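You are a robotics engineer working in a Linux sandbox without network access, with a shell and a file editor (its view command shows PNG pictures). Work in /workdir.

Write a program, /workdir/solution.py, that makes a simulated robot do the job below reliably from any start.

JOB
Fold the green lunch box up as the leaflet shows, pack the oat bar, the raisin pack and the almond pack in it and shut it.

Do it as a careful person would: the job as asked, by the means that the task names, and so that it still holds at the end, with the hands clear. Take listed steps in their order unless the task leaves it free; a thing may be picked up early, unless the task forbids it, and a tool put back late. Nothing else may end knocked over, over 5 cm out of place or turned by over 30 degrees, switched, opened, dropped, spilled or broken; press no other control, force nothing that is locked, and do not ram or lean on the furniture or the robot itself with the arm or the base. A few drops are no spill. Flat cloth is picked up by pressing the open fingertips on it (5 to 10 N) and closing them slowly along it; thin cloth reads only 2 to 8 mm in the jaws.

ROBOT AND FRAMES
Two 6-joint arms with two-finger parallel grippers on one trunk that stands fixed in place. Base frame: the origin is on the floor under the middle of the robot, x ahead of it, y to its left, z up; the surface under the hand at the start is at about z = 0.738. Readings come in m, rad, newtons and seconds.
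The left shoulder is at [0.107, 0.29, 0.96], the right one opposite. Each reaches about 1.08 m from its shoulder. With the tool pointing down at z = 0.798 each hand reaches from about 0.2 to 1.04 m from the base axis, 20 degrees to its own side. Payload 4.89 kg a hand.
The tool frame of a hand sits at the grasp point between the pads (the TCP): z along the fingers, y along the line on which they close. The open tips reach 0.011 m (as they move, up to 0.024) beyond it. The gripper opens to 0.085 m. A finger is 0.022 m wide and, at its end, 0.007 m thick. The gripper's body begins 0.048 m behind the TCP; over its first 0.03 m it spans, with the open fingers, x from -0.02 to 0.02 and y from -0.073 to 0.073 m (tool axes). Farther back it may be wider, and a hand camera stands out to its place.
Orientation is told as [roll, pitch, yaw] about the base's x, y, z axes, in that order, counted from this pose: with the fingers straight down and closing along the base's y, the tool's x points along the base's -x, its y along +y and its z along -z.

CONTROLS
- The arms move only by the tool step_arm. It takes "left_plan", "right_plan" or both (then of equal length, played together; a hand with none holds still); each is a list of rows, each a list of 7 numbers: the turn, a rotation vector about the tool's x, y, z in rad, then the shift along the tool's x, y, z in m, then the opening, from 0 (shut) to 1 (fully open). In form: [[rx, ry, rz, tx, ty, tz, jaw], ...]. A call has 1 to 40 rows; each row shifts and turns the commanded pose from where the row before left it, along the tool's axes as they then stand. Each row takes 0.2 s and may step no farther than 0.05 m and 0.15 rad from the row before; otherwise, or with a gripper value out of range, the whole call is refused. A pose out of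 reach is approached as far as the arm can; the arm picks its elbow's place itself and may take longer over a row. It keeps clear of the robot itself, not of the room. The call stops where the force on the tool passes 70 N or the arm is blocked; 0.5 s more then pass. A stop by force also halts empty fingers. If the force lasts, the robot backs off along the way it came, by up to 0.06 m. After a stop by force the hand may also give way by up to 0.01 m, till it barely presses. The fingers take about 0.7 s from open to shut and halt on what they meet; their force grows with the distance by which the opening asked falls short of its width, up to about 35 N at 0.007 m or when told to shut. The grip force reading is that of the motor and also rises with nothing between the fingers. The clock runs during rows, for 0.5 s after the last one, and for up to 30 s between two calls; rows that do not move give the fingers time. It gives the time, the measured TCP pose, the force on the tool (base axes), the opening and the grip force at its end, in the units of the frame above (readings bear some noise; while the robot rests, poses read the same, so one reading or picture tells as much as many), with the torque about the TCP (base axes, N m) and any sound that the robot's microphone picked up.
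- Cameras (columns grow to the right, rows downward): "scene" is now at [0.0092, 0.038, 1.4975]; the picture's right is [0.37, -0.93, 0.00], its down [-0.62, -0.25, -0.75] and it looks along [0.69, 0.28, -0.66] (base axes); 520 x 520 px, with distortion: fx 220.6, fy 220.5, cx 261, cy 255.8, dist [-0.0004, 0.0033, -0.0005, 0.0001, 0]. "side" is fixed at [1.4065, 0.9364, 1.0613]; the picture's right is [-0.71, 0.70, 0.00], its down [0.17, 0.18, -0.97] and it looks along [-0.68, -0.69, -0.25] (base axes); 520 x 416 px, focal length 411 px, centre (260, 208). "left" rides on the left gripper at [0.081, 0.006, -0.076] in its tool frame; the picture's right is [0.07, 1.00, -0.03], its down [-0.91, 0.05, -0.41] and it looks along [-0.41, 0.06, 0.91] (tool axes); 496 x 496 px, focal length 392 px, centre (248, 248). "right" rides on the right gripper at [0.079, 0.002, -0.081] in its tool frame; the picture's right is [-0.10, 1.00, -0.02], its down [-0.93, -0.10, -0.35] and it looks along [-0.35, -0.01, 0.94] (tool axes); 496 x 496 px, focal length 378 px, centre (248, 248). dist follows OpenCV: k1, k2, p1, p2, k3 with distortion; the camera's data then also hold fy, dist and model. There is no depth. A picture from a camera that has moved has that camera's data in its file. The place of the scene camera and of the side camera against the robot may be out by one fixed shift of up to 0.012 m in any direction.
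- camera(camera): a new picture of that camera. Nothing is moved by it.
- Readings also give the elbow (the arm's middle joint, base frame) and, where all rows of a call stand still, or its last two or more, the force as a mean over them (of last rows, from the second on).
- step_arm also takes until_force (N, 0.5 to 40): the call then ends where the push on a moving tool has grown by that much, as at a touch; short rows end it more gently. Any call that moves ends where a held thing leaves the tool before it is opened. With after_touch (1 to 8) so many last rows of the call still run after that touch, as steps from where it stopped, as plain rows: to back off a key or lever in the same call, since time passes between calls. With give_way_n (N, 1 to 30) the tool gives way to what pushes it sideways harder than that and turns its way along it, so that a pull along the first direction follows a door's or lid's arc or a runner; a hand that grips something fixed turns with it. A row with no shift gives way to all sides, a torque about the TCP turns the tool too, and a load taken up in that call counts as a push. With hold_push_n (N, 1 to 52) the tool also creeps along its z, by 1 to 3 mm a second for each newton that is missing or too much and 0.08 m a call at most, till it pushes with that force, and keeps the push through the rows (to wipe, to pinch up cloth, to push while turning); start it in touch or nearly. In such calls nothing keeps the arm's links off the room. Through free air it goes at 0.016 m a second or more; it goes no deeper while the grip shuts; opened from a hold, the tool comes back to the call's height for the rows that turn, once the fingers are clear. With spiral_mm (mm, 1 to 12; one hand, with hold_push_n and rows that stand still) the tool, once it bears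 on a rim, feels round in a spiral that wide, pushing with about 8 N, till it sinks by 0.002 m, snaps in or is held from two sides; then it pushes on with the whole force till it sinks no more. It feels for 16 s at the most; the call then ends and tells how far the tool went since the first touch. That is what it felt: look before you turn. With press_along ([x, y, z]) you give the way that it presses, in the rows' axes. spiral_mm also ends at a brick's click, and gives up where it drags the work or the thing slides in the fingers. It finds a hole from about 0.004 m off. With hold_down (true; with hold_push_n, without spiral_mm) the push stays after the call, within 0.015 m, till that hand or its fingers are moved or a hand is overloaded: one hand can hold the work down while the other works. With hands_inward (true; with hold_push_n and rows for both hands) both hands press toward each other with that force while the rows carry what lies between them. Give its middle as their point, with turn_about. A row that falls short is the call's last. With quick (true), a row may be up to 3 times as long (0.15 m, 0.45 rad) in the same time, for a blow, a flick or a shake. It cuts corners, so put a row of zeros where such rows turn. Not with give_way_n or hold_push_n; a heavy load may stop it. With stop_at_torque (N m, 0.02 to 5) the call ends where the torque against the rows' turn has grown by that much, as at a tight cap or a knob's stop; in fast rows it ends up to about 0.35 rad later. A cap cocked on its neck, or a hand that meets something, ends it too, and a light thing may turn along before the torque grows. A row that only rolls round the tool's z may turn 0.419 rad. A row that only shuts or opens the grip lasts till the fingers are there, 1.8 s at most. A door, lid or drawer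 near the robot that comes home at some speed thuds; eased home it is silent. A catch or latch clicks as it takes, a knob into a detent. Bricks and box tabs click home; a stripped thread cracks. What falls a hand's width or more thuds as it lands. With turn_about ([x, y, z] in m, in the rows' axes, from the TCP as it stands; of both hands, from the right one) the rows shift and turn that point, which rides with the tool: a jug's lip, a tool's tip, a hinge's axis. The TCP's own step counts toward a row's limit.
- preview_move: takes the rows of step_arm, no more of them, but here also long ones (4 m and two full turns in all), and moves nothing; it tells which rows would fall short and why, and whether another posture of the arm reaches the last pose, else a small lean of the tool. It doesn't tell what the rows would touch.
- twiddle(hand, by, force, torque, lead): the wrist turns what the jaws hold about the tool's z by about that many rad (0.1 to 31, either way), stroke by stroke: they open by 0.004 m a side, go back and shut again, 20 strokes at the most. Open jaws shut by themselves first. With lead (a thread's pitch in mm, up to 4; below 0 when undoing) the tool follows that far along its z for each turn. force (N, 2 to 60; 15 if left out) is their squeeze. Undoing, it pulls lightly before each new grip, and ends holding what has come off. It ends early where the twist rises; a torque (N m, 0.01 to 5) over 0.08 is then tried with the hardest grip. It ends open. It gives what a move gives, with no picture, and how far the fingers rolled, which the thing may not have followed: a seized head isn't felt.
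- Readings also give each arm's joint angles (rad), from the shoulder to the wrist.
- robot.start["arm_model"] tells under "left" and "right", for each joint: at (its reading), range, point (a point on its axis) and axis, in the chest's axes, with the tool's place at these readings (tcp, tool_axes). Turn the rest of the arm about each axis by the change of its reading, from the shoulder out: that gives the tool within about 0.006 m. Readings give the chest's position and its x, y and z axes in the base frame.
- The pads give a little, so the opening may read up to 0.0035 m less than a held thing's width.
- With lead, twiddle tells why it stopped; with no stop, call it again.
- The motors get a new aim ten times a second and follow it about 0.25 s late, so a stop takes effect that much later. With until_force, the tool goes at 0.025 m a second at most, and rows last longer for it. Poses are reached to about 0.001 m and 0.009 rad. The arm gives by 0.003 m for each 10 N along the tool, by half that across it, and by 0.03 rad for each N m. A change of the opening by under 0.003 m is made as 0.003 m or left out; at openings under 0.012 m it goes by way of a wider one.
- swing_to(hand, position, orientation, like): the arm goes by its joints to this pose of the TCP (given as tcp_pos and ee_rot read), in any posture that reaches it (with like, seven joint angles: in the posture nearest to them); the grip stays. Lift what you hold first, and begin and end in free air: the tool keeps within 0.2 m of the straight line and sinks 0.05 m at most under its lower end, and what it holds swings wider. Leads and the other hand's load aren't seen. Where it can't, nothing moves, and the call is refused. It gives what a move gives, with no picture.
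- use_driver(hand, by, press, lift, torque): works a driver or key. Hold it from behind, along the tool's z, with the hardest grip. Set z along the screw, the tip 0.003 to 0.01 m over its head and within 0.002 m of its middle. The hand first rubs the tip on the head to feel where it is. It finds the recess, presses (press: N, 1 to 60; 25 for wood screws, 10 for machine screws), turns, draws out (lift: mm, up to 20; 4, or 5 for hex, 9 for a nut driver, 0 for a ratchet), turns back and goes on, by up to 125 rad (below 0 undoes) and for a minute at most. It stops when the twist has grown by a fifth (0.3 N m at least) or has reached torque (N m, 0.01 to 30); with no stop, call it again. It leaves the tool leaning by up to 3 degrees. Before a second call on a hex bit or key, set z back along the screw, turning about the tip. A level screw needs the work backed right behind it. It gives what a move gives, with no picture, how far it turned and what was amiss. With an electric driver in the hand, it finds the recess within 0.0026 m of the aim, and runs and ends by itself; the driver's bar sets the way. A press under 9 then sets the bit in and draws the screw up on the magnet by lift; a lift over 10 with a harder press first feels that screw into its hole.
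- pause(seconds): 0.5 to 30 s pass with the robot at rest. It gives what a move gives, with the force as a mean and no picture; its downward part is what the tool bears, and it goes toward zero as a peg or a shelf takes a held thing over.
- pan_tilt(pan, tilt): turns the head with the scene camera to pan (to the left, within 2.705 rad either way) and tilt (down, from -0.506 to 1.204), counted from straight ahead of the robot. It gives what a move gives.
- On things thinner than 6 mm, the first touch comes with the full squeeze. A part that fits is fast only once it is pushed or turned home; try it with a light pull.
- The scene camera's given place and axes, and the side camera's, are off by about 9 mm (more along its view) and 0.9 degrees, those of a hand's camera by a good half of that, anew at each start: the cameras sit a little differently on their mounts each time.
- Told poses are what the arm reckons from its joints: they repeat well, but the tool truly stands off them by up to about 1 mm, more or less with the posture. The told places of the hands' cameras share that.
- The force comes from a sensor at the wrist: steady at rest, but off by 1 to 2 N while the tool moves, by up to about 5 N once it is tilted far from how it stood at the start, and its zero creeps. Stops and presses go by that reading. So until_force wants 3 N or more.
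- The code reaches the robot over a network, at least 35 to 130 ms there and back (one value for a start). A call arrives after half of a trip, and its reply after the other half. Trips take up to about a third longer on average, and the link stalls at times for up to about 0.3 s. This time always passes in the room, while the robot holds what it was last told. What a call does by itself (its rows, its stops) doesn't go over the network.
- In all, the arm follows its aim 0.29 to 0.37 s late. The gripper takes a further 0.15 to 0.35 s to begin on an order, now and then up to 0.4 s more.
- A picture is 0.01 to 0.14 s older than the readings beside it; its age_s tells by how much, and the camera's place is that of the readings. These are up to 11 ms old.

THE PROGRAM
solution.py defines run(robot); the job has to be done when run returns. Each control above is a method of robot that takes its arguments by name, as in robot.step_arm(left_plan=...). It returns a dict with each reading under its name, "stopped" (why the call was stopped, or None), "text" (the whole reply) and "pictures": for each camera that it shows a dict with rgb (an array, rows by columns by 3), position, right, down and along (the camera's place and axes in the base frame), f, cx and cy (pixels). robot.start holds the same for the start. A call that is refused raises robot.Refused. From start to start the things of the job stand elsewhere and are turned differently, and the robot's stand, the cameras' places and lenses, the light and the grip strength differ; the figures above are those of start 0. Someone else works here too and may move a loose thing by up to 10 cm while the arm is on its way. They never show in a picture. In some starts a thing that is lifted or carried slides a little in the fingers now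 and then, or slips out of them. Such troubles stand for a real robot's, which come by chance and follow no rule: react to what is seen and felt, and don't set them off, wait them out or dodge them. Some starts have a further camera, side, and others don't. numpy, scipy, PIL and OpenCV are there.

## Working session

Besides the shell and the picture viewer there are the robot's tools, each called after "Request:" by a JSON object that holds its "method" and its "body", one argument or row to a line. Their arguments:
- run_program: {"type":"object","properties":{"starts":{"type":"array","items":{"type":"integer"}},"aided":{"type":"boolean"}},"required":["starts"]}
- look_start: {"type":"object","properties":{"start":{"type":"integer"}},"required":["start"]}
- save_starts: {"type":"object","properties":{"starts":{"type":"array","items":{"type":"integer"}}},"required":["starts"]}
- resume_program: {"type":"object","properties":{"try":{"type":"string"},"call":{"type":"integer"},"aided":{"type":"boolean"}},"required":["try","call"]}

Start 0 reads:
time: 0.0
left_tcp_pos: [0.4756, 0.4288, 0.981]
left_ee_rot: [0.0, 0.0, -0.002]
left_force: [0.0, 0.0, 0.0]
left_moment: [0.0, 0.0, 0.0]
left_gripper_width: 0.0852
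left_grasp_force: 0.0
left_joint angles: [-0.349, -0.155, 0.0, 2.138, 1.983, 1.571, -0.351]
left_elbow: [0.0012, 0.391, 1.3799]
right_tcp_pos: [0.5599, -0.0075, 1.0102]
right_ee_rot: [0.0, 0.0, 0.002]
right_force: [0.0, 0.0, 0.0]
right_moment: [0.0, 0.0, 0.0]
right_gripper_width: 0.0852
right_grasp_force: 0.1
right_joint angles: [0.482, 0.375, 0.0, 1.461, 1.836, 1.571, 0.48]
right_elbow: [0.1949, -0.341, 1.355]
chest position: [-0.0001, -0.0, 0.9599]
chest axes: [[1.0, 0.0, 0.0], [0.0, 1.0, 0.0], [0.0, 0.0, 1.0]]
head pan, tilt: [0.38, 0.726]
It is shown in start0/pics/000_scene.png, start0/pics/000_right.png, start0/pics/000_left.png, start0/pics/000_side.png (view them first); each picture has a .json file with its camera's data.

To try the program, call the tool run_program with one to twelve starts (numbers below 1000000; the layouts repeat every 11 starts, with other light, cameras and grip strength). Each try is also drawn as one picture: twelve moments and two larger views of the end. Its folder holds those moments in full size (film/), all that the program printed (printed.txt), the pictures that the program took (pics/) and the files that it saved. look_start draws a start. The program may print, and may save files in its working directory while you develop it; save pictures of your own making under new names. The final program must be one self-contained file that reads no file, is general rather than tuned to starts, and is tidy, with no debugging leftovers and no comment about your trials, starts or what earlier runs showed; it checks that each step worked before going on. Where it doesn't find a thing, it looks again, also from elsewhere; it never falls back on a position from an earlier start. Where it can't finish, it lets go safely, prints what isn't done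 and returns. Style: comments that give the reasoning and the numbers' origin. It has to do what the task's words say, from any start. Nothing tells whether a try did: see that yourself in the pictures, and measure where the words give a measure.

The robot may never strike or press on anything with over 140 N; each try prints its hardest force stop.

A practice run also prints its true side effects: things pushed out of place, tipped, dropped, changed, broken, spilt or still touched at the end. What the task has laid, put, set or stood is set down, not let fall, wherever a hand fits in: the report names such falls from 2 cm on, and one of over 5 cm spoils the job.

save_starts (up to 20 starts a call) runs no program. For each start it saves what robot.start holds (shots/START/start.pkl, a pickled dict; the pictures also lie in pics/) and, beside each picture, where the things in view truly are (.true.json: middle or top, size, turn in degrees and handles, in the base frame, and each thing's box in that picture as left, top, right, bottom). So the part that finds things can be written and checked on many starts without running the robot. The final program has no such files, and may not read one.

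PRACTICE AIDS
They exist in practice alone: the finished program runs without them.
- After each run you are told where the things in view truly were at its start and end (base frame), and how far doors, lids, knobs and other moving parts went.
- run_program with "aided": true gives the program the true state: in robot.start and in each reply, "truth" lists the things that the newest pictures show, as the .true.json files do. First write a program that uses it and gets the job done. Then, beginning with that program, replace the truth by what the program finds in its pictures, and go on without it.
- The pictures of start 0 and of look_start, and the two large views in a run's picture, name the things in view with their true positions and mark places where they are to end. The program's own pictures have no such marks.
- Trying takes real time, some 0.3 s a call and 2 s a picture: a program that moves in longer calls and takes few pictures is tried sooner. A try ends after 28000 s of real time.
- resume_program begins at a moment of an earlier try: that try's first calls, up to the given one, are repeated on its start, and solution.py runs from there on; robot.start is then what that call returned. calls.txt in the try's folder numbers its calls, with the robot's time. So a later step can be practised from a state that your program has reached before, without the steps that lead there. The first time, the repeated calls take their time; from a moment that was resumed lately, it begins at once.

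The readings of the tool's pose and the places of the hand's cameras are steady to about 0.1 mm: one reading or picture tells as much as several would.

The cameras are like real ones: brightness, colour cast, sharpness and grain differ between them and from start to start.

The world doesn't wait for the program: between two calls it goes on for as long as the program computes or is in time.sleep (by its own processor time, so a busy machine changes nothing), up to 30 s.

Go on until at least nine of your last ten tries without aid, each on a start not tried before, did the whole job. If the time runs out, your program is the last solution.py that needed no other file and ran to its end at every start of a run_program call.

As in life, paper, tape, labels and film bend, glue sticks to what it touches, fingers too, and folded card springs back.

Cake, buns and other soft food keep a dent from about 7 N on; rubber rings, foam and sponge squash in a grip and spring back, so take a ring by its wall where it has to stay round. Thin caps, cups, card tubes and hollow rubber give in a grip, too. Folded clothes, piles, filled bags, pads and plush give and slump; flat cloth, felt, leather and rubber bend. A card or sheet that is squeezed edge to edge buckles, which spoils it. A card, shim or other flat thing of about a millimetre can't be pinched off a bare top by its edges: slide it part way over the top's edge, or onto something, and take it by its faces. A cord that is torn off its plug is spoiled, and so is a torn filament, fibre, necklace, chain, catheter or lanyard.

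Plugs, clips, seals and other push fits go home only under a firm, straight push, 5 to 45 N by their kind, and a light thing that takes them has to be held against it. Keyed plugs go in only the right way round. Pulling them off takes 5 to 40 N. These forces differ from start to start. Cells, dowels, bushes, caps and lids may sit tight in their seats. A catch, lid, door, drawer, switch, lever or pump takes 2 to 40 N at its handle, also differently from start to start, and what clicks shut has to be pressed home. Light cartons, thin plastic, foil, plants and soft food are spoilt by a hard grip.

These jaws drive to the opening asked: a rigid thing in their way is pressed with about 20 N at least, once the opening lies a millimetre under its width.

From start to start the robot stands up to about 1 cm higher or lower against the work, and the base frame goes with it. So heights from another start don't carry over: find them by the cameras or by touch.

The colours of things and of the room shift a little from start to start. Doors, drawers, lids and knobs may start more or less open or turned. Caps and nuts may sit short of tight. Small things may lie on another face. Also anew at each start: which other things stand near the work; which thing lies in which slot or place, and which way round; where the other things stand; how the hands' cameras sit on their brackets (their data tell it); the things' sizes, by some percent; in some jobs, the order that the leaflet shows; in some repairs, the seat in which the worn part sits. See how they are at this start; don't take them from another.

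```bash
cd /workdir; ls -laR . | head -50; for f in start0/pics/*.json; do echo $f; cat $f; echo; done; nproc; free -g; python3 -V
```

```text
.:
total 16
drwxr-xr-x  4 agent agent 4096 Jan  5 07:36 .
drwxr-xr-x 22 root  root  4096 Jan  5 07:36 ..
drwxr-xr-x  2 agent agent 4096 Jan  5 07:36 pics
drwxr-xr-x  3 agent agent 4096 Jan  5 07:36 start0

./pics:
total 8
drwxr-xr-x 2 agent agent 4096 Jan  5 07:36 .
drwxr-xr-x 4 agent agent 4096 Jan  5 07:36 ..

./start0:
total 12
drwxr-xr-x 3 agent agent 4096 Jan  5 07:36 .
drwxr-xr-x 4 agent agent 4096 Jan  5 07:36 ..
drwxr-xr-x 2 agent agent 4096 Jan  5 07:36 pics

./start0/pics:
total 1536
drwxr-xr-x 2 agent agent   4096 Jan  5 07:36 .
drwxr-xr-x 3 agent agent   4096 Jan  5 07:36 ..
-rw-r--r-- 1 agent agent    194 Jan  1  1970 000_left.json
-rw-r--r-- 1 agent agent 338723 Jan  1  1970 000_left.png
-rw-r--r-- 1 agent agent    197 Jan  1  1970 000_right.json
-rw-r--r-- 1 agent agent 334075 Jan  1  1970 000_right.png
-rw-r--r-- 1 agent agent    276 Jan  1  1970 000_scene.json
-rw-r--r-- 1 agent agent 483532 Jan  1  1970 000_scene.png
-rw-r--r-- 1 agent agent    198 Jan  1  1970 000_side.json
-rw-r--r-- 1 agent agent 384146 Jan  1  1970 000_side.png
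start0/pics/000_left.json
{"position": [0.3954, 0.435, 1.0586], "right": [-0.0671, 0.9973, 0.0314], "down": [0.911, 0.0484, 0.4097], "along": [0.407, 0.056, -0.9117], "f": 392.1, "cx": 248.0, "cy": 248.0, "age_s": 0.022}
start0/pics/000_right.json
{"position": [0.4812, -0.005, 1.0904], "right": [0.0937, 0.9953, 0.0244], "down": [0.9307, -0.0962, 0.353], "along": [0.3537, -0.0104, -0.9353], "f": 377.5, "cx": 248.0, "cy": 248.0, "age_s": 0.03}
start0/pics/000_scene.json
{"position": [0.0092, 0.038, 1.4975], "right": [0.3713, -0.9285, 0.0], "down": [-0.6161, -0.2464, -0.7482], "along": [0.6947, 0.2778, -0.6635], "f": 220.6, "cx": 261.0, "cy": 255.8, "fy": 220.5, "dist": [-0.0004, 0.0033, -0.0005, 0.0001, 0], "model": "radial", "age_s": 0.045}
start0/pics/000_side.json
{"position": [1.4065, 0.9364, 1.0613], "right": [-0.7107, 0.7035, 0.0], "down": [0.1749, 0.1767, -0.9686], "along": [-0.6814, -0.6884, -0.2486], "f": 411.0, "cx": 260.0, "cy": 208.0, "age_s": 0.064}
2
               total        used        free      shared  buff/cache   available
Mem:               3           0           3           0           0           3
Swap:              0           0           0
Python 3.13.15
```

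View /workdir/start0/pics/000_scene.png

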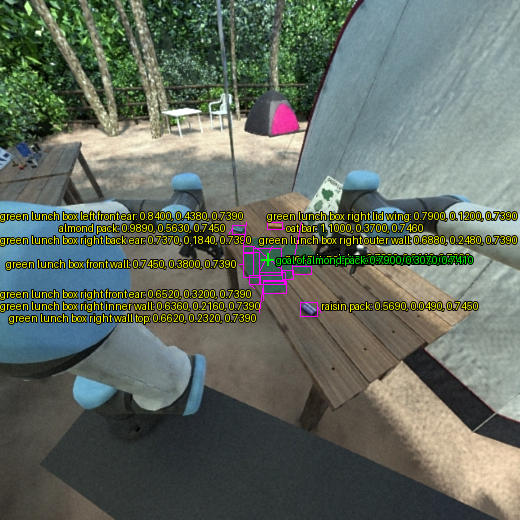

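View /workdir/start0/pics/000_right.png

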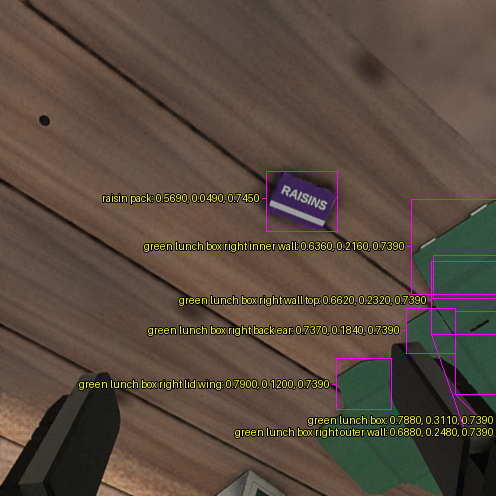

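View /workdir/start0/pics/000_left.png

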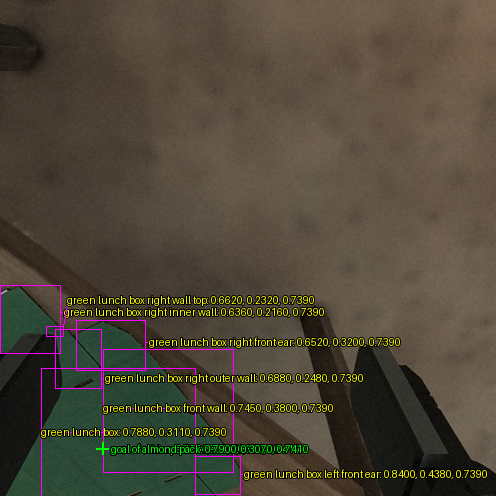

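View /workdir/start0/pics/000_side.png

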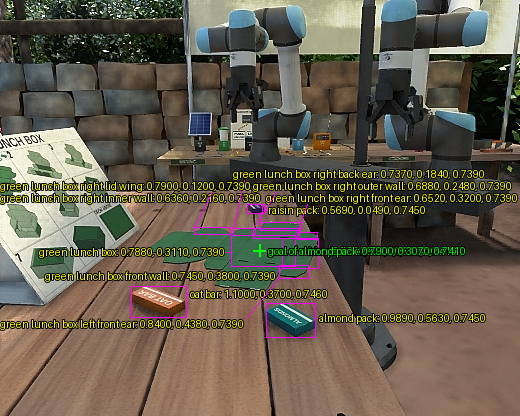

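Request:
{"method": "save_starts", "body": {
  "starts": [0,1,2,3,4,5,6,7,8,9,10]
}}

```text
shots/0: start.pkl, pics/000_scene.true.json, pics/000_right.true.json, pics/000_left.true.json, pics/000_side.true.json
shots/1: start.pkl, pics/000_scene.true.json, pics/000_right.true.json, pics/000_left.true.json, pics/000_side.true.json
shots/2: start.pkl, pics/000_scene.true.json, pics/000_right.true.json, pics/000_left.true.json, pics/000_side.true.json
shots/3: start.pkl, pics/000_scene.true.json, pics/000_right.true.json, pics/000_left.true.json, pics/000_side.true.json
shots/4: start.pkl, pics/000_scene.true.json, pics/000_right.true.json, pics/000_left.true.json, pics/000_side.true.json
shots/5: start.pkl, pics/000_scene.true.json, pics/000_right.true.json, pics/000_left.true.json, pics/000_side.true.json
shots/6: start.pkl, pics/000_scene.true.json, pics/000_right.true.json, pics/000_left.true.json, pics/000_side.true.json
shots/7: start.pkl, pics/000_scene.true.json, pics/000_right.true.json, pics/000_left.true.json, pics/000_side.true.json
shots/8: start.pkl, pics/000_scene.true.json, pics/000_right.true.json, pics/000_left.true.json, pics/000_side.true.json
shots/9: start.pkl, pics/000_scene.true.json, pics/000_right.true.json, pics/000_left.true.json, pics/000_side.true.json
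shots/10: start.pkl, pics/000_scene.true.json, pics/000_right.true.json, pics/000_left.true.json, pics/000_side.true.json
```

```bash
cd /workdir; ls -R shots/0; for c in scene side; do python3 -c "
import json,sys
d=json.load(open('shots/0/pics/000_$c.true.json'))
print(type(d))
for x in (d if isinstance(d,list) else d.items()): print(x)
"; done; python3 -c "
import pickle
d=pickle.load(open('shots/0/start.pkl','rb'))
for k,v in d.items():
    if k!='pictures': print(k,':',v)
print({k:{kk:(vv if kk!='rgb' else vv.shape) for kk,vv in v.items()} for k,v in d['pictures'].items()})
"
```

```text
shots/0:
pics
start.pkl

shots/0/pics:
000_left.json
000_left.png
000_left.true.json
000_right.json
000_right.png
000_right.true.json
000_scene.json
000_scene.png
000_scene.true.json
000_side.json
000_side.png
000_side.true.json
<class 'dict'>
('time_s', 0.0)
('things', [{'name': 'green lunch box', 'centre': [0.788, 0.311, 0.739], 'size': [0.181, 0.108, 0.003], 'yaw': -148.0, 'tilt': 0, 'foot_top_z': [0.738, 0.741], 'box': [253, 248, 281, 275]}, {'name': 'oat bar', 'centre': [1.1, 0.37, 0.746], 'size': [0.094, 0.036, 0.016], 'yaw': -80.0, 'tilt': 0, 'foot_top_z': [0.738, 0.754], 'box': [267, 222, 282, 229]}, {'name': 'green lunch box inside', 'top': [0.79, 0.307, 0.741], 'size': [0.137, 0.081], 'yaw': -148.0}, {'name': 'raisin pack', 'centre': [0.569, 0.049, 0.745], 'size': [0.056, 0.038, 0.015], 'yaw': 63.0, 'tilt': 0, 'foot_top_z': [0.738, 0.753], 'box': [300, 302, 317, 316]}, {'name': 'almond pack', 'centre': [0.989, 0.563, 0.745], 'size': [0.068, 0.041, 0.015], 'yaw': -96.0, 'tilt': 0, 'foot_top_z': [0.738, 0.753], 'box': [232, 225, 245, 234]}, {'name': 'green lunch box right front ear', 'centre': [0.652, 0.32, 0.739], 'handles': [[0.638, 0.307, 0.739]], 'moves': 'turns', 'axis':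 [-0.53, 0.85, 0.0], 'pivot': [0.67, 0.334, 0.739], 'now': 0.0, 'shut_open': [90.0, 0.0], 'box': [249, 275, 260, 284]}, {'name': 'green lunch box right inner wall', 'centre': [0.636, 0.216, 0.739], 'handles': [[0.62, 0.205, 0.739]], 'moves': 'turns', 'axis': [-0.53, 0.85, 0.0], 'pivot': [0.659, 0.23, 0.739], 'now': -0.0, 'shut_open': [90.0, 0.0], 'box': [263, 281, 286, 293]}, {'name': 'green lunch box right wall top', 'centre': [0.662, 0.232, 0.739], 'moves': 'turns', 'axis': [-0.53, 0.85, 0.0], 'pivot': [0.665, 0.233, 0.739], 'now': -0.0, 'shut_open': [90.0, 0.0], 'box': [263, 280, 284, 284]}, {'name': 'green lunch box front wall', 'centre': [0.745, 0.38, 0.739], 'moves': 'turns', 'axis': [0.85, 0.53, 0.0], 'pivot': [0.759, 0.357, 0.739], 'now': -0.0, 'shut_open': [90.0, 0.0], 'box': [243, 252, 259, 277]}, {'name': 'green lunch box right outer wall', 'centre': [0.688, 0.248, 0.739], 'moves': 'turns', 'axis': [-0.53, 0.85, 0.0], 'pivot': [0.711, 0.263, 0.739], 'now': 0.0, 'shut_open': [90.0, 0.0], 'box': [259, 272, 285, 284]}, {'name': 'green lunch box right back ear', 'centre': [0.737, 0.184, 0.739], 'handles': [[0.719, 0.178, 0.739]], 'moves': 'turns', 'axis': [-0.53, 0.85, 0.0], 'pivot': [0.758, 0.195, 0.739], 'now': -0.0, 'shut_open': [90.0, 0.0], 'box': [282, 270, 293, 279]}, {'name': 'green lunch box right lid wing', 'centre': [0.79, 0.12, 0.739], 'handles': [[0.781, 0.101, 0.739]], 'moves': 'turns', 'axis': [-0.53, 0.85, 0.0], 'pivot': [0.806, 0.133, 0.739], 'now': 0.0, 'shut_open': [90.0, 0.0], 'box': [292, 266, 311, 274]}, {'name': 'green lunch box left front ear', 'centre': [0.84, 0.438, 0.739], 'handles': [[0.857, 0.444, 0.739]], 'moves': 'turns', 'axis': [0.53, -0.85, 0.0], 'pivot': [0.819, 0.427, 0.739], 'now': 0.0, 'shut_open': [90.0, 0.0], 'box': [243, 246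, 253, 253]}])
<class 'dict'>
('time_s', 0.0)
('things', [{'name': 'green lunch box', 'centre': [0.788, 0.311, 0.739], 'size': [0.181, 0.108, 0.003], 'yaw': -148.0, 'tilt': 0, 'foot_top_z': [0.738, 0.741], 'box': [231, 235, 295, 266]}, {'name': 'oat bar', 'centre': [1.1, 0.37, 0.746], 'size': [0.094, 0.036, 0.016], 'yaw': -80.0, 'tilt': 0, 'foot_top_z': [0.738, 0.754], 'box': [131, 286, 186, 317]}, {'name': 'green lunch box inside', 'top': [0.79, 0.307, 0.741], 'size': [0.137, 0.081], 'yaw': -148.0}, {'name': 'raisin pack', 'centre': [0.569, 0.049, 0.745], 'size': [0.056, 0.038, 0.015], 'yaw': 63.0, 'tilt': 0, 'foot_top_z': [0.738, 0.753], 'box': [247, 204, 264, 213]}, {'name': 'almond pack', 'centre': [0.989, 0.563, 0.745], 'size': [0.068, 0.041, 0.015], 'yaw': -96.0, 'tilt': 0, 'foot_top_z': [0.738, 0.753], 'box': [266, 303, 315, 337]}, {'name': 'green lunch box right front ear', 'centre': [0.652, 0.32, 0.739], 'handles': [[0.638, 0.307, 0.739]], 'moves': 'turns', 'axis': [-0.53, 0.85, 0.0], 'pivot': [0.67, 0.334, 0.739], 'now': 0.0, 'shut_open': [90.0, 0.0], 'box': [297, 232, 317, 239]}, {'name': 'green lunch box right inner wall', 'centre': [0.636, 0.216, 0.739], 'handles': [[0.62, 0.205, 0.739]], 'moves': 'turns', 'axis': [-0.53, 0.85, 0.0], 'pivot': [0.659, 0.23, 0.739], 'now': -0.0, 'shut_open': [90.0, 0.0], 'box': [260, 222, 300, 230]}, {'name': 'green lunch box right wall top', 'centre': [0.662, 0.232, 0.739], 'moves': 'turns', 'axis': [-0.53, 0.85, 0.0], 'pivot': [0.665, 0.233, 0.739], 'now': -0.0, 'shut_open': [90.0, 0.0]}, {'name': 'green lunch box front wall', 'centre': [0.745, 0.38, 0.739], 'moves': 'turns', 'axis': [0.85, 0.53, 0.0], 'pivot': [0.759, 0.357, 0.739], 'now': -0.0, 'shut_open': [90.0, 0.0], 'box': [282, 238, 318, 268]}, {'name': 'green lunch box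 right outer wall', 'centre': [0.688, 0.248, 0.739], 'moves': 'turns', 'axis': [-0.53, 0.85, 0.0], 'pivot': [0.711, 0.263, 0.739], 'now': 0.0, 'shut_open': [90.0, 0.0], 'box': [253, 228, 299, 238]}, {'name': 'green lunch box right back ear', 'centre': [0.737, 0.184, 0.739], 'handles': [[0.719, 0.178, 0.739]], 'moves': 'turns', 'axis': [-0.53, 0.85, 0.0], 'pivot': [0.758, 0.195, 0.739], 'now': -0.0, 'shut_open': [90.0, 0.0], 'box': [233, 228, 255, 235]}, {'name': 'green lunch box right lid wing', 'centre': [0.79, 0.12, 0.739], 'handles': [[0.781, 0.101, 0.739]], 'moves': 'turns', 'axis': [-0.53, 0.85, 0.0], 'pivot': [0.806, 0.133, 0.739], 'now': 0.0, 'shut_open': [90.0, 0.0], 'box': [194, 227, 230, 234]}, {'name': 'green lunch box left front ear', 'centre': [0.84, 0.438, 0.739], 'handles': [[0.857, 0.444, 0.739]], 'moves': 'turns', 'axis': [0.53, -0.85, 0.0], 'pivot': [0.819, 0.427, 0.739], 'now': 0.0, 'shut_open': [90.0, 0.0], 'box': [279, 265, 308, 278]}])
stopped : None
text : time: 0.0
left_tcp_pos: [0.4756, 0.4288, 0.981]
left_ee_rot: [0.0, 0.0, -0.002]
left_force: [0.0, 0.0, 0.0]
left_moment: [0.0, 0.0, 0.0]
left_gripper_width: 0.0852
left_grasp_force: 0.0
left_joint angles: [-0.349, -0.155, 0.0, 2.138, 1.983, 1.571, -0.351]
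left_elbow: [0.0012, 0.391, 1.3799]
right_tcp_pos: [0.5599, -0.0075, 1.0102]
right_ee_rot: [0.0, 0.0, 0.002]
right_force: [0.0, 0.0, 0.0]
right_moment: [0.0, 0.0, 0.0]
right_gripper_width: 0.0852
right_grasp_force: 0.1
right_joint angles: [0.482, 0.375, 0.0, 1.461, 1.836, 1.571, 0.48]
right_elbow: [0.1949, -0.341, 1.355]
chest position: [-0.0001, -0.0, 0.9599]
chest axes: [[1.0, 0.0, 0.0], [0.0, 1.0, 0.0], [0.0, 0.0, 1.0]]
head pan, tilt: [0.38, 0.726]
time : 0.0
left_tcp_pos : [0.4756, 0.4288, 0.981]
left_ee_rot : [0.0, 0.0, -0.002]
left_force : [0.0, 0.0, 0.0]
left_moment : [0.0, 0.0, 0.0]
left_gripper_width : 0.0852
left_grasp_force : 0.0
left_joint angles : [-0.349, -0.155, 0.0, 2.138, 1.983, 1.571, -0.351]
left_elbow : [0.0012, 0.391, 1.3799]
right_tcp_pos : [0.5599, -0.0075, 1.0102]
right_ee_rot : [0.0, 0.0, 0.002]
right_force : [0.0, 0.0, 0.0]
right_moment : [0.0, 0.0, 0.0]
right_gripper_width : 0.0852
right_grasp_force : 0.1
right_joint angles : [0.482, 0.375, 0.0, 1.461, 1.836, 1.571, 0.48]
right_elbow : [0.1949, -0.341, 1.355]
chest position : [-0.0001, -0.0, 0.9599]
chest axes : [[1.0, 0.0, 0.0], [0.0, 1.0, 0.0], [0.0, 0.0, 1.0]]
head pan, tilt : [0.38, 0.726]
arm_model : {'left': {'at': [-0.34941, -0.15551, 0.0, 2.13803, 1.98234, 1.57097, -0.35064], 'range': [[-2.96706, 2.96706], [-1.65806, 1.95477], [0.0, 0.0], [0.03491, 2.86234], [-1.15192, 4.76475], [-2.96706, 2.96706], [-3.05433, 3.05433]], 'point': [[0.06, 0.42, 0.0], [0.1072, 0.2903, 0.0], [0.1072, 0.2903, 0.0], [0.0005, 0.3909, 0.4199], [0.3381, 0.5139, 0.263], [0.3815, 0.3945, 0.263], [0.4755, 0.4288, 0.163]], 'axis': [[0.0, 0.0, -1.0], [-0.3423, 0.9396, 0.0], [0.0, 0.0, 0.0], [-0.3423, 0.9396, 0.0], [0.3423, -0.9396, 0.0], [0.9396, 0.3423, -0.0001], [0.0002, -0.0001, 1.0]], 'slides': [False, False, False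, False, False, False, False], 'tcp': [0.4755, 0.4288, 0.021], 'tool_axes': [[-1.0, 0.0012, 0.0002], [0.0012, 1.0, 0.0001], [-0.0002, 0.0001, -1.0]]}, 'right': {'at': [0.48189, 0.37612, 0.0, 1.46102, 1.83678, 1.57149, 0.47997], 'range': [[-2.96706, 2.96706], [-1.65806, 1.95477], [0.0, 0.0], [0.03491, 2.86234], [-1.15192, 4.76475], [-2.96706, 2.96706], [-3.05433, 3.05433]], 'point': [[0.06, -0.42, 0.0], [-0.0039, -0.2977, 0.0], [-0.0039, -0.2977, 0.0], [0.1951, -0.3415, 0.3953], [0.5302, -0.1662, 0.2921], [0.4714, -0.0537, 0.2921], [0.56, -0.0074, 0.1921]], 'axis': [[0.0, 0.0, 1.0], [-0.4634, 0.8862, 0.0], [0.0, 0.0, 0.0], [-0.4634, 0.8862, 0.0], [0.4634, -0.8862, 0.0], [-0.8862, -0.4634, 0.0004], [0.0, -0.0007, -1.0]], 'slides': [False, False, False, False, False, False, False], 'tcp': [0.56, -0.0075, 0.05], 'tool_axes': [[-1.0, -0.0018, 0.0], [-0.0018, 1.0, -0.0007], [0.0, -0.0007, -1.0]]}}
{'scene': {'position': array([0.0092, 0.038 , 1.4975]), 'right': array([ 0.3713, -0.9285,  0.    ]), 'down': array([-0.6161, -0.2464, -0.7482]), 'along': array([ 0.6947,  0.2778, -0.6635]), 'f': 220.6, 'cx': 261.0, 'cy': 255.8, 'fy': 220.5, 'dist': array([-0.0004,  0.0033, -0.0005,  0.0001,  0.    ]), 'model': 'radial', 'age_s': 0.045, 'rgb': (520, 520, 3)}, 'right': {'position': array([ 0.4812, -0.005 ,  1.0904]), 'right': array([0.0937, 0.9953, 0.0244]), 'down': array([ 0.9307, -0.0962,  0.353 ]), 'along': array([ 0.3537, -0.0104, -0.9353]), 'f': 377.5, 'cx': 248.0, 'cy': 248.0, 'age_s': 0.03, 'rgb': (496, 496, 3)}, 'left': {'position': array([0.3954, 0.435 , 1.0586]), 'right': array([-0.0671,  0.9973,  0.0314]), 'down': array([0.911 , 0.0484, 0.4097]), 'along': array([ 0.407 ,  0.056 , -0.9117]), 'f': 392.1, 'cx': 248.0, 'cy': 248.0, 'age_s': 0.022, 'rgb': (496, 496, 3)}, 'side':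 {'position': array([1.4065, 0.9364, 1.0613]), 'right': array([-0.7107,  0.7035,  0.    ]), 'down': array([ 0.1749,  0.1767, -0.9686]), 'along': array([-0.6814, -0.6884, -0.2486]), 'f': 411.0, 'cx': 260.0, 'cy': 208.0, 'age_s': 0.064, 'rgb': (416, 520, 3)}}
```

```bash
cd /workdir; cat > /tmp/m.py <<'E'
import json,pickle,numpy as np,cv2
rows=[]
for s in range(11):
    d=pickle.load(open(f'shots/{s}/start.pkl','rb'))
    th={}
    for c in d['pictures']:
        for t in json.load(open(f'shots/{s}/pics/000_{c}.true.json'))['things']: th[t['name']]=t
    print(s,list(d['pictures']),d['left_tcp_pos'],d['right_tcp_pos'],d['head pan, tilt'],d['chest position'])
    for n,t in th.items():
        if 'size' in t: print('   ',n,t.get('centre',t.get('top')),t['size'],t['yaw'],t.get('tilt'))
    print('   ',[n.replace('green lunch box ','') for n,t in th.items() if 'size' not in t])
    rows.append(d['pictures'])
def mont(c,n=4):
    ims=[r[c]['rgb'] for r in rows]
    while len(ims)%n: ims.append(ims[0]*0)
    return np.vstack([np.hstack(ims[i:i+n]) for i in range(0,len(ims),n)])[:,:,::-1]
cv2.imwrite('/tmp/scene.png',mont('scene')); cv2.imwrite('/tmp/side.png',mont('side'))
E
python3 /tmp/m.py
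```

```text
0 ['scene', 'right', 'left', 'side'] [0.4756, 0.4288, 0.981] [0.5599, -0.0075, 1.0102] [0.38, 0.726] [-0.0001, -0.0, 0.9599]
    green lunch box [0.788, 0.311, 0.739] [0.181, 0.108, 0.003] -148.0 0
    oat bar [1.1, 0.37, 0.746] [0.094, 0.036, 0.016] -80.0 0
    green lunch box inside [0.79, 0.307, 0.741] [0.137, 0.081] -148.0 None
    raisin pack [0.569, 0.049, 0.745] [0.056, 0.038, 0.015] 63.0 0
    almond pack [0.989, 0.563, 0.745] [0.068, 0.041, 0.015] -96.0 0
    ['right front ear', 'right inner wall', 'right wall top', 'front wall', 'right outer wall', 'right back ear', 'right lid wing', 'left front ear']
1 ['scene', 'right', 'left', 'side'] [0.4068, 0.5033, 1.0583] [0.4666, 0.0847, 0.9998] [0.408, 0.838] [-0.0001, 0.0, 0.9601]
    green lunch box [0.736, 0.367, 0.738] [0.181, 0.108, 0.003] -155.0 0
    oat bar [0.895, 0.695, 0.744] [0.086, 0.032, 0.015] 116.0 0
    green lunch box inside [0.737, 0.363, 0.739] [0.137, 0.081] -155.0 None
    raisin pack [0.98, 0.481, 0.745] [0.058, 0.04, 0.017] -92.0 0
    almond pack [0.448, 0.119, 0.744] [0.076, 0.045, 0.016] 104.0 0
    ['right inner wall', 'right wall top', 'right back ear', 'right lid wing', 'right outer wall', 'right front ear', 'front wall', 'lid']
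2 ['scene', 'right', 'left', 'side'] [0.6312, -0.0254, 0.9956] [0.4496, -0.5402, 1.0554] [-0.398, 0.794] [0.0001, -0.0, 0.9599]
    green lunch box [0.748, -0.289, 0.735] [0.181, 0.108, 0.003] 14.0 0
    oat bar [0.508, -0.226, 0.741] [0.085, 0.032, 0.016] 10.0 0
    green lunch box inside [0.747, -0.285, 0.736] [0.137, 0.081] 14.0 None
    raisin pack [1.031, -0.336, 0.741] [0.059, 0.04, 0.016] -141.0 0
    almond pack [0.48, -0.329, 0.74] [0.065, 0.039, 0.015] -47.0 0
    leaflet [0.969, 0.084, 0.866] [0.42, 0.193, 0.265] -9.0 0
    ['tuck flap', 'left lid wing', 'lid', 'right lid wing', 'back wall', 'left back ear', 'right back ear', 'left outer wall', 'left wall top', 'left inner wall']
3 ['scene', 'right', 'left', 'side'] [0.5611, -0.004, 1.0317] [0.5595, -0.5559, 0.9898] [-0.278, 0.784] [0.0, 0.0, 0.96]
    green lunch box [0.76, -0.322, 0.737] [0.181, 0.108, 0.003] -3.0 0
    oat bar [0.578, -0.046, 0.744] [0.086, 0.032, 0.016] 111.0 0
    green lunch box inside [0.761, -0.318, 0.739] [0.137, 0.081] -3.0 None
    raisin pack [0.494, -0.141, 0.744] [0.062, 0.043, 0.017] -176.0 0
    almond pack [1.115, -0.377, 0.744] [0.066, 0.039, 0.017] 0.0 0
    leaflet [0.868, 0.122, 0.868] [0.42, 0.193, 0.265] 13.0 0
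    ['left front ear', 'left lid wing', 'left inner wall', 'left wall top', 'front wall', 'left outer wall', 'tuck flap', 'left back ear', 'lid', 'right front ear']
4 ['scene', 'right', 'left', 'side'] [0.4461, 0.4572, 1.0592] [0.4731, 0.0331, 0.9982] [0.206, 0.674] [0.0001, 0.0001, 0.9601]
    green lunch box [0.739, 0.381, 0.739] [0.181, 0.108, 0.003] -141.0 0
    oat bar [0.623, 0.13, 0.745] [0.095, 0.036, 0.017] -39.0 0
    green lunch box inside [0.741, 0.378, 0.74] [0.137, 0.081] -141.0 None
    raisin pack [1.096, 0.502, 0.746] [0.057, 0.039, 0.017] 5.0 0
    almond pack [0.843, 0.581, 0.745] [0.066, 0.04, 0.016] 169.0 0
    ['right front ear', 'right inner wall', 'right wall top', 'front wall', 'right outer wall', 'right back ear', 'right lid wing']
5 ['scene', 'right', 'left', 'side'] [0.5205, 0.5092, 0.9703] [0.5596, -0.0219, 0.9921] [0.227, 0.808] [-0.0001, -0.0, 0.9602]
    green lunch box [0.795, 0.272, 0.738] [0.181, 0.108, 0.003] -157.0 0
    oat bar [1.002, 0.504, 0.745] [0.083, 0.031, 0.016] 103.0 0
    green lunch box inside [0.796, 0.268, 0.74] [0.137, 0.081] -157.0 None
    raisin pack [1.08, 0.343, 0.745] [0.055, 0.038, 0.016] 20.0 0
    almond pack [0.543, 0.075, 0.745] [0.065, 0.039, 0.017] 142.0 0
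    ['right front ear', 'right lid wing', 'right inner wall', 'right back ear', 'right wall top', 'front wall', 'right outer wall', 'lid', 'tuck flap', 'back wall', 'left front ear']
6 ['scene', 'right', 'left', 'side'] [0.5326, 0.5601, 0.9985] [0.5917, -0.0527, 1.0219] [0.173, 0.663] [0.0, -0.0002, 0.9601]
    green lunch box [0.747, 0.312, 0.736] [0.181, 0.108, 0.003] -113.0 0
    oat bar [0.682, 0.021, 0.742] [0.097, 0.037, 0.015] 63.0 0
    green lunch box inside [0.751, 0.311, 0.738] [0.137, 0.081] -113.0 None
    raisin pack [1.116, 0.354, 0.742] [0.06, 0.041, 0.015] -32.0 0
    almond pack [0.919, 0.584, 0.743] [0.074, 0.044, 0.016] -125.0 0
    ['left front ear', 'right inner wall', 'front wall', 'right wall top', 'left wall top', 'left outer wall', 'left inner wall', 'right outer wall', 'right front ear', 'right back ear', 'right lid wing']
7 ['scene', 'right', 'left', 'side'] [0.4649, 0.4338, 1.0042] [0.5597, -0.0369, 1.0081] [-0.033, 0.667] [0.0, 0.0001, 0.96]
    green lunch box [0.779, 0.307, 0.749] [0.181, 0.108, 0.003] -112.0 0
    oat bar [1.02, 0.472, 0.756] [0.089, 0.034, 0.017] 14.0 0
    green lunch box inside [0.783, 0.306, 0.75] [0.137, 0.081] -112.0 None
    raisin pack [0.679, -0.116, 0.754] [0.055, 0.038, 0.015] -180.0 0
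    almond pack [1.061, 0.389, 0.755] [0.076, 0.045, 0.017] -12.0 0
    ['right inner wall', 'front wall', 'right wall top', 'right front ear', 'left front ear', 'right outer wall', 'right back ear', 'left outer wall']
8 ['scene', 'right', 'left', 'side'] [0.5658, 0.5597, 1.0328] [0.5605, -0.0021, 1.053] [0.23, 0.661] [0.0001, 0.0001, 0.96]
    green lunch box [0.769, 0.359, 0.732] [0.181, 0.108, 0.003] -143.0 0
    oat bar [0.643, 0.081, 0.738] [0.085, 0.032, 0.015] 9.0 0
    green lunch box inside [0.771, 0.356, 0.734] [0.137, 0.081] -143.0 None
    raisin pack [1.047, 0.438, 0.738] [0.06, 0.041, 0.015] -19.0 0
    almond pack [0.865, 0.653, 0.738] [0.07, 0.042, 0.015] -110.0 0
    bagged loaf [0.736, -0.21, 0.894] [0.171, 0.156, 0.327] -115.0 0
    ['front wall', 'right front ear', 'left front ear', 'right inner wall', 'right outer wall', 'right wall top', 'right lid wing', 'right back ear', 'left outer wall']
9 ['scene', 'right', 'left', 'side'] [0.6152, 0.3304, 0.9723] [0.6029, -0.1494, 1.0473] [0.162, 0.911] [0.0, 0.0, 0.96]
    green lunch box [0.783, 0.165, 0.736] [0.181, 0.108, 0.003] -157.0 0
    oat bar [1.022, 0.145, 0.743] [0.085, 0.032, 0.017] 20.0 0
    green lunch box inside [0.784, 0.162, 0.738] [0.137, 0.081] -157.0 None
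    raisin pack [0.553, 0.0, 0.742] [0.058, 0.04, 0.015] 170.0 0
    almond pack [1.034, 0.311, 0.743] [0.07, 0.042, 0.016] -87.0 0
    ['right front ear', 'front wall', 'right outer wall', 'right wall top', 'right inner wall', 'left front ear', 'right lid wing', 'right back ear', 'left outer wall', 'back wall', 'left wall top']
10 ['scene', 'right', 'left', 'side'] [0.3835, 0.4782, 0.9922] [0.5581, 0.0513, 1.0234] [0.358, 0.764] [0.0001, -0.0, 0.96]
    green lunch box [0.734, 0.398, 0.741] [0.181, 0.108, 0.003] -106.0 0
    oat bar [0.905, 0.584, 0.747] [0.091, 0.035, 0.015] 79.0 0
    green lunch box inside [0.738, 0.397, 0.742] [0.137, 0.081] -106.0 None
    raisin pack [1.114, 0.498, 0.747] [0.057, 0.039, 0.015] 68.0 0
    almond pack [0.585, 0.069, 0.747] [0.075, 0.045, 0.015] -93.0 0
    ['right inner wall', 'right wall top', 'front wall', 'right front ear', 'right outer wall', 'left front ear', 'right back ear']
```

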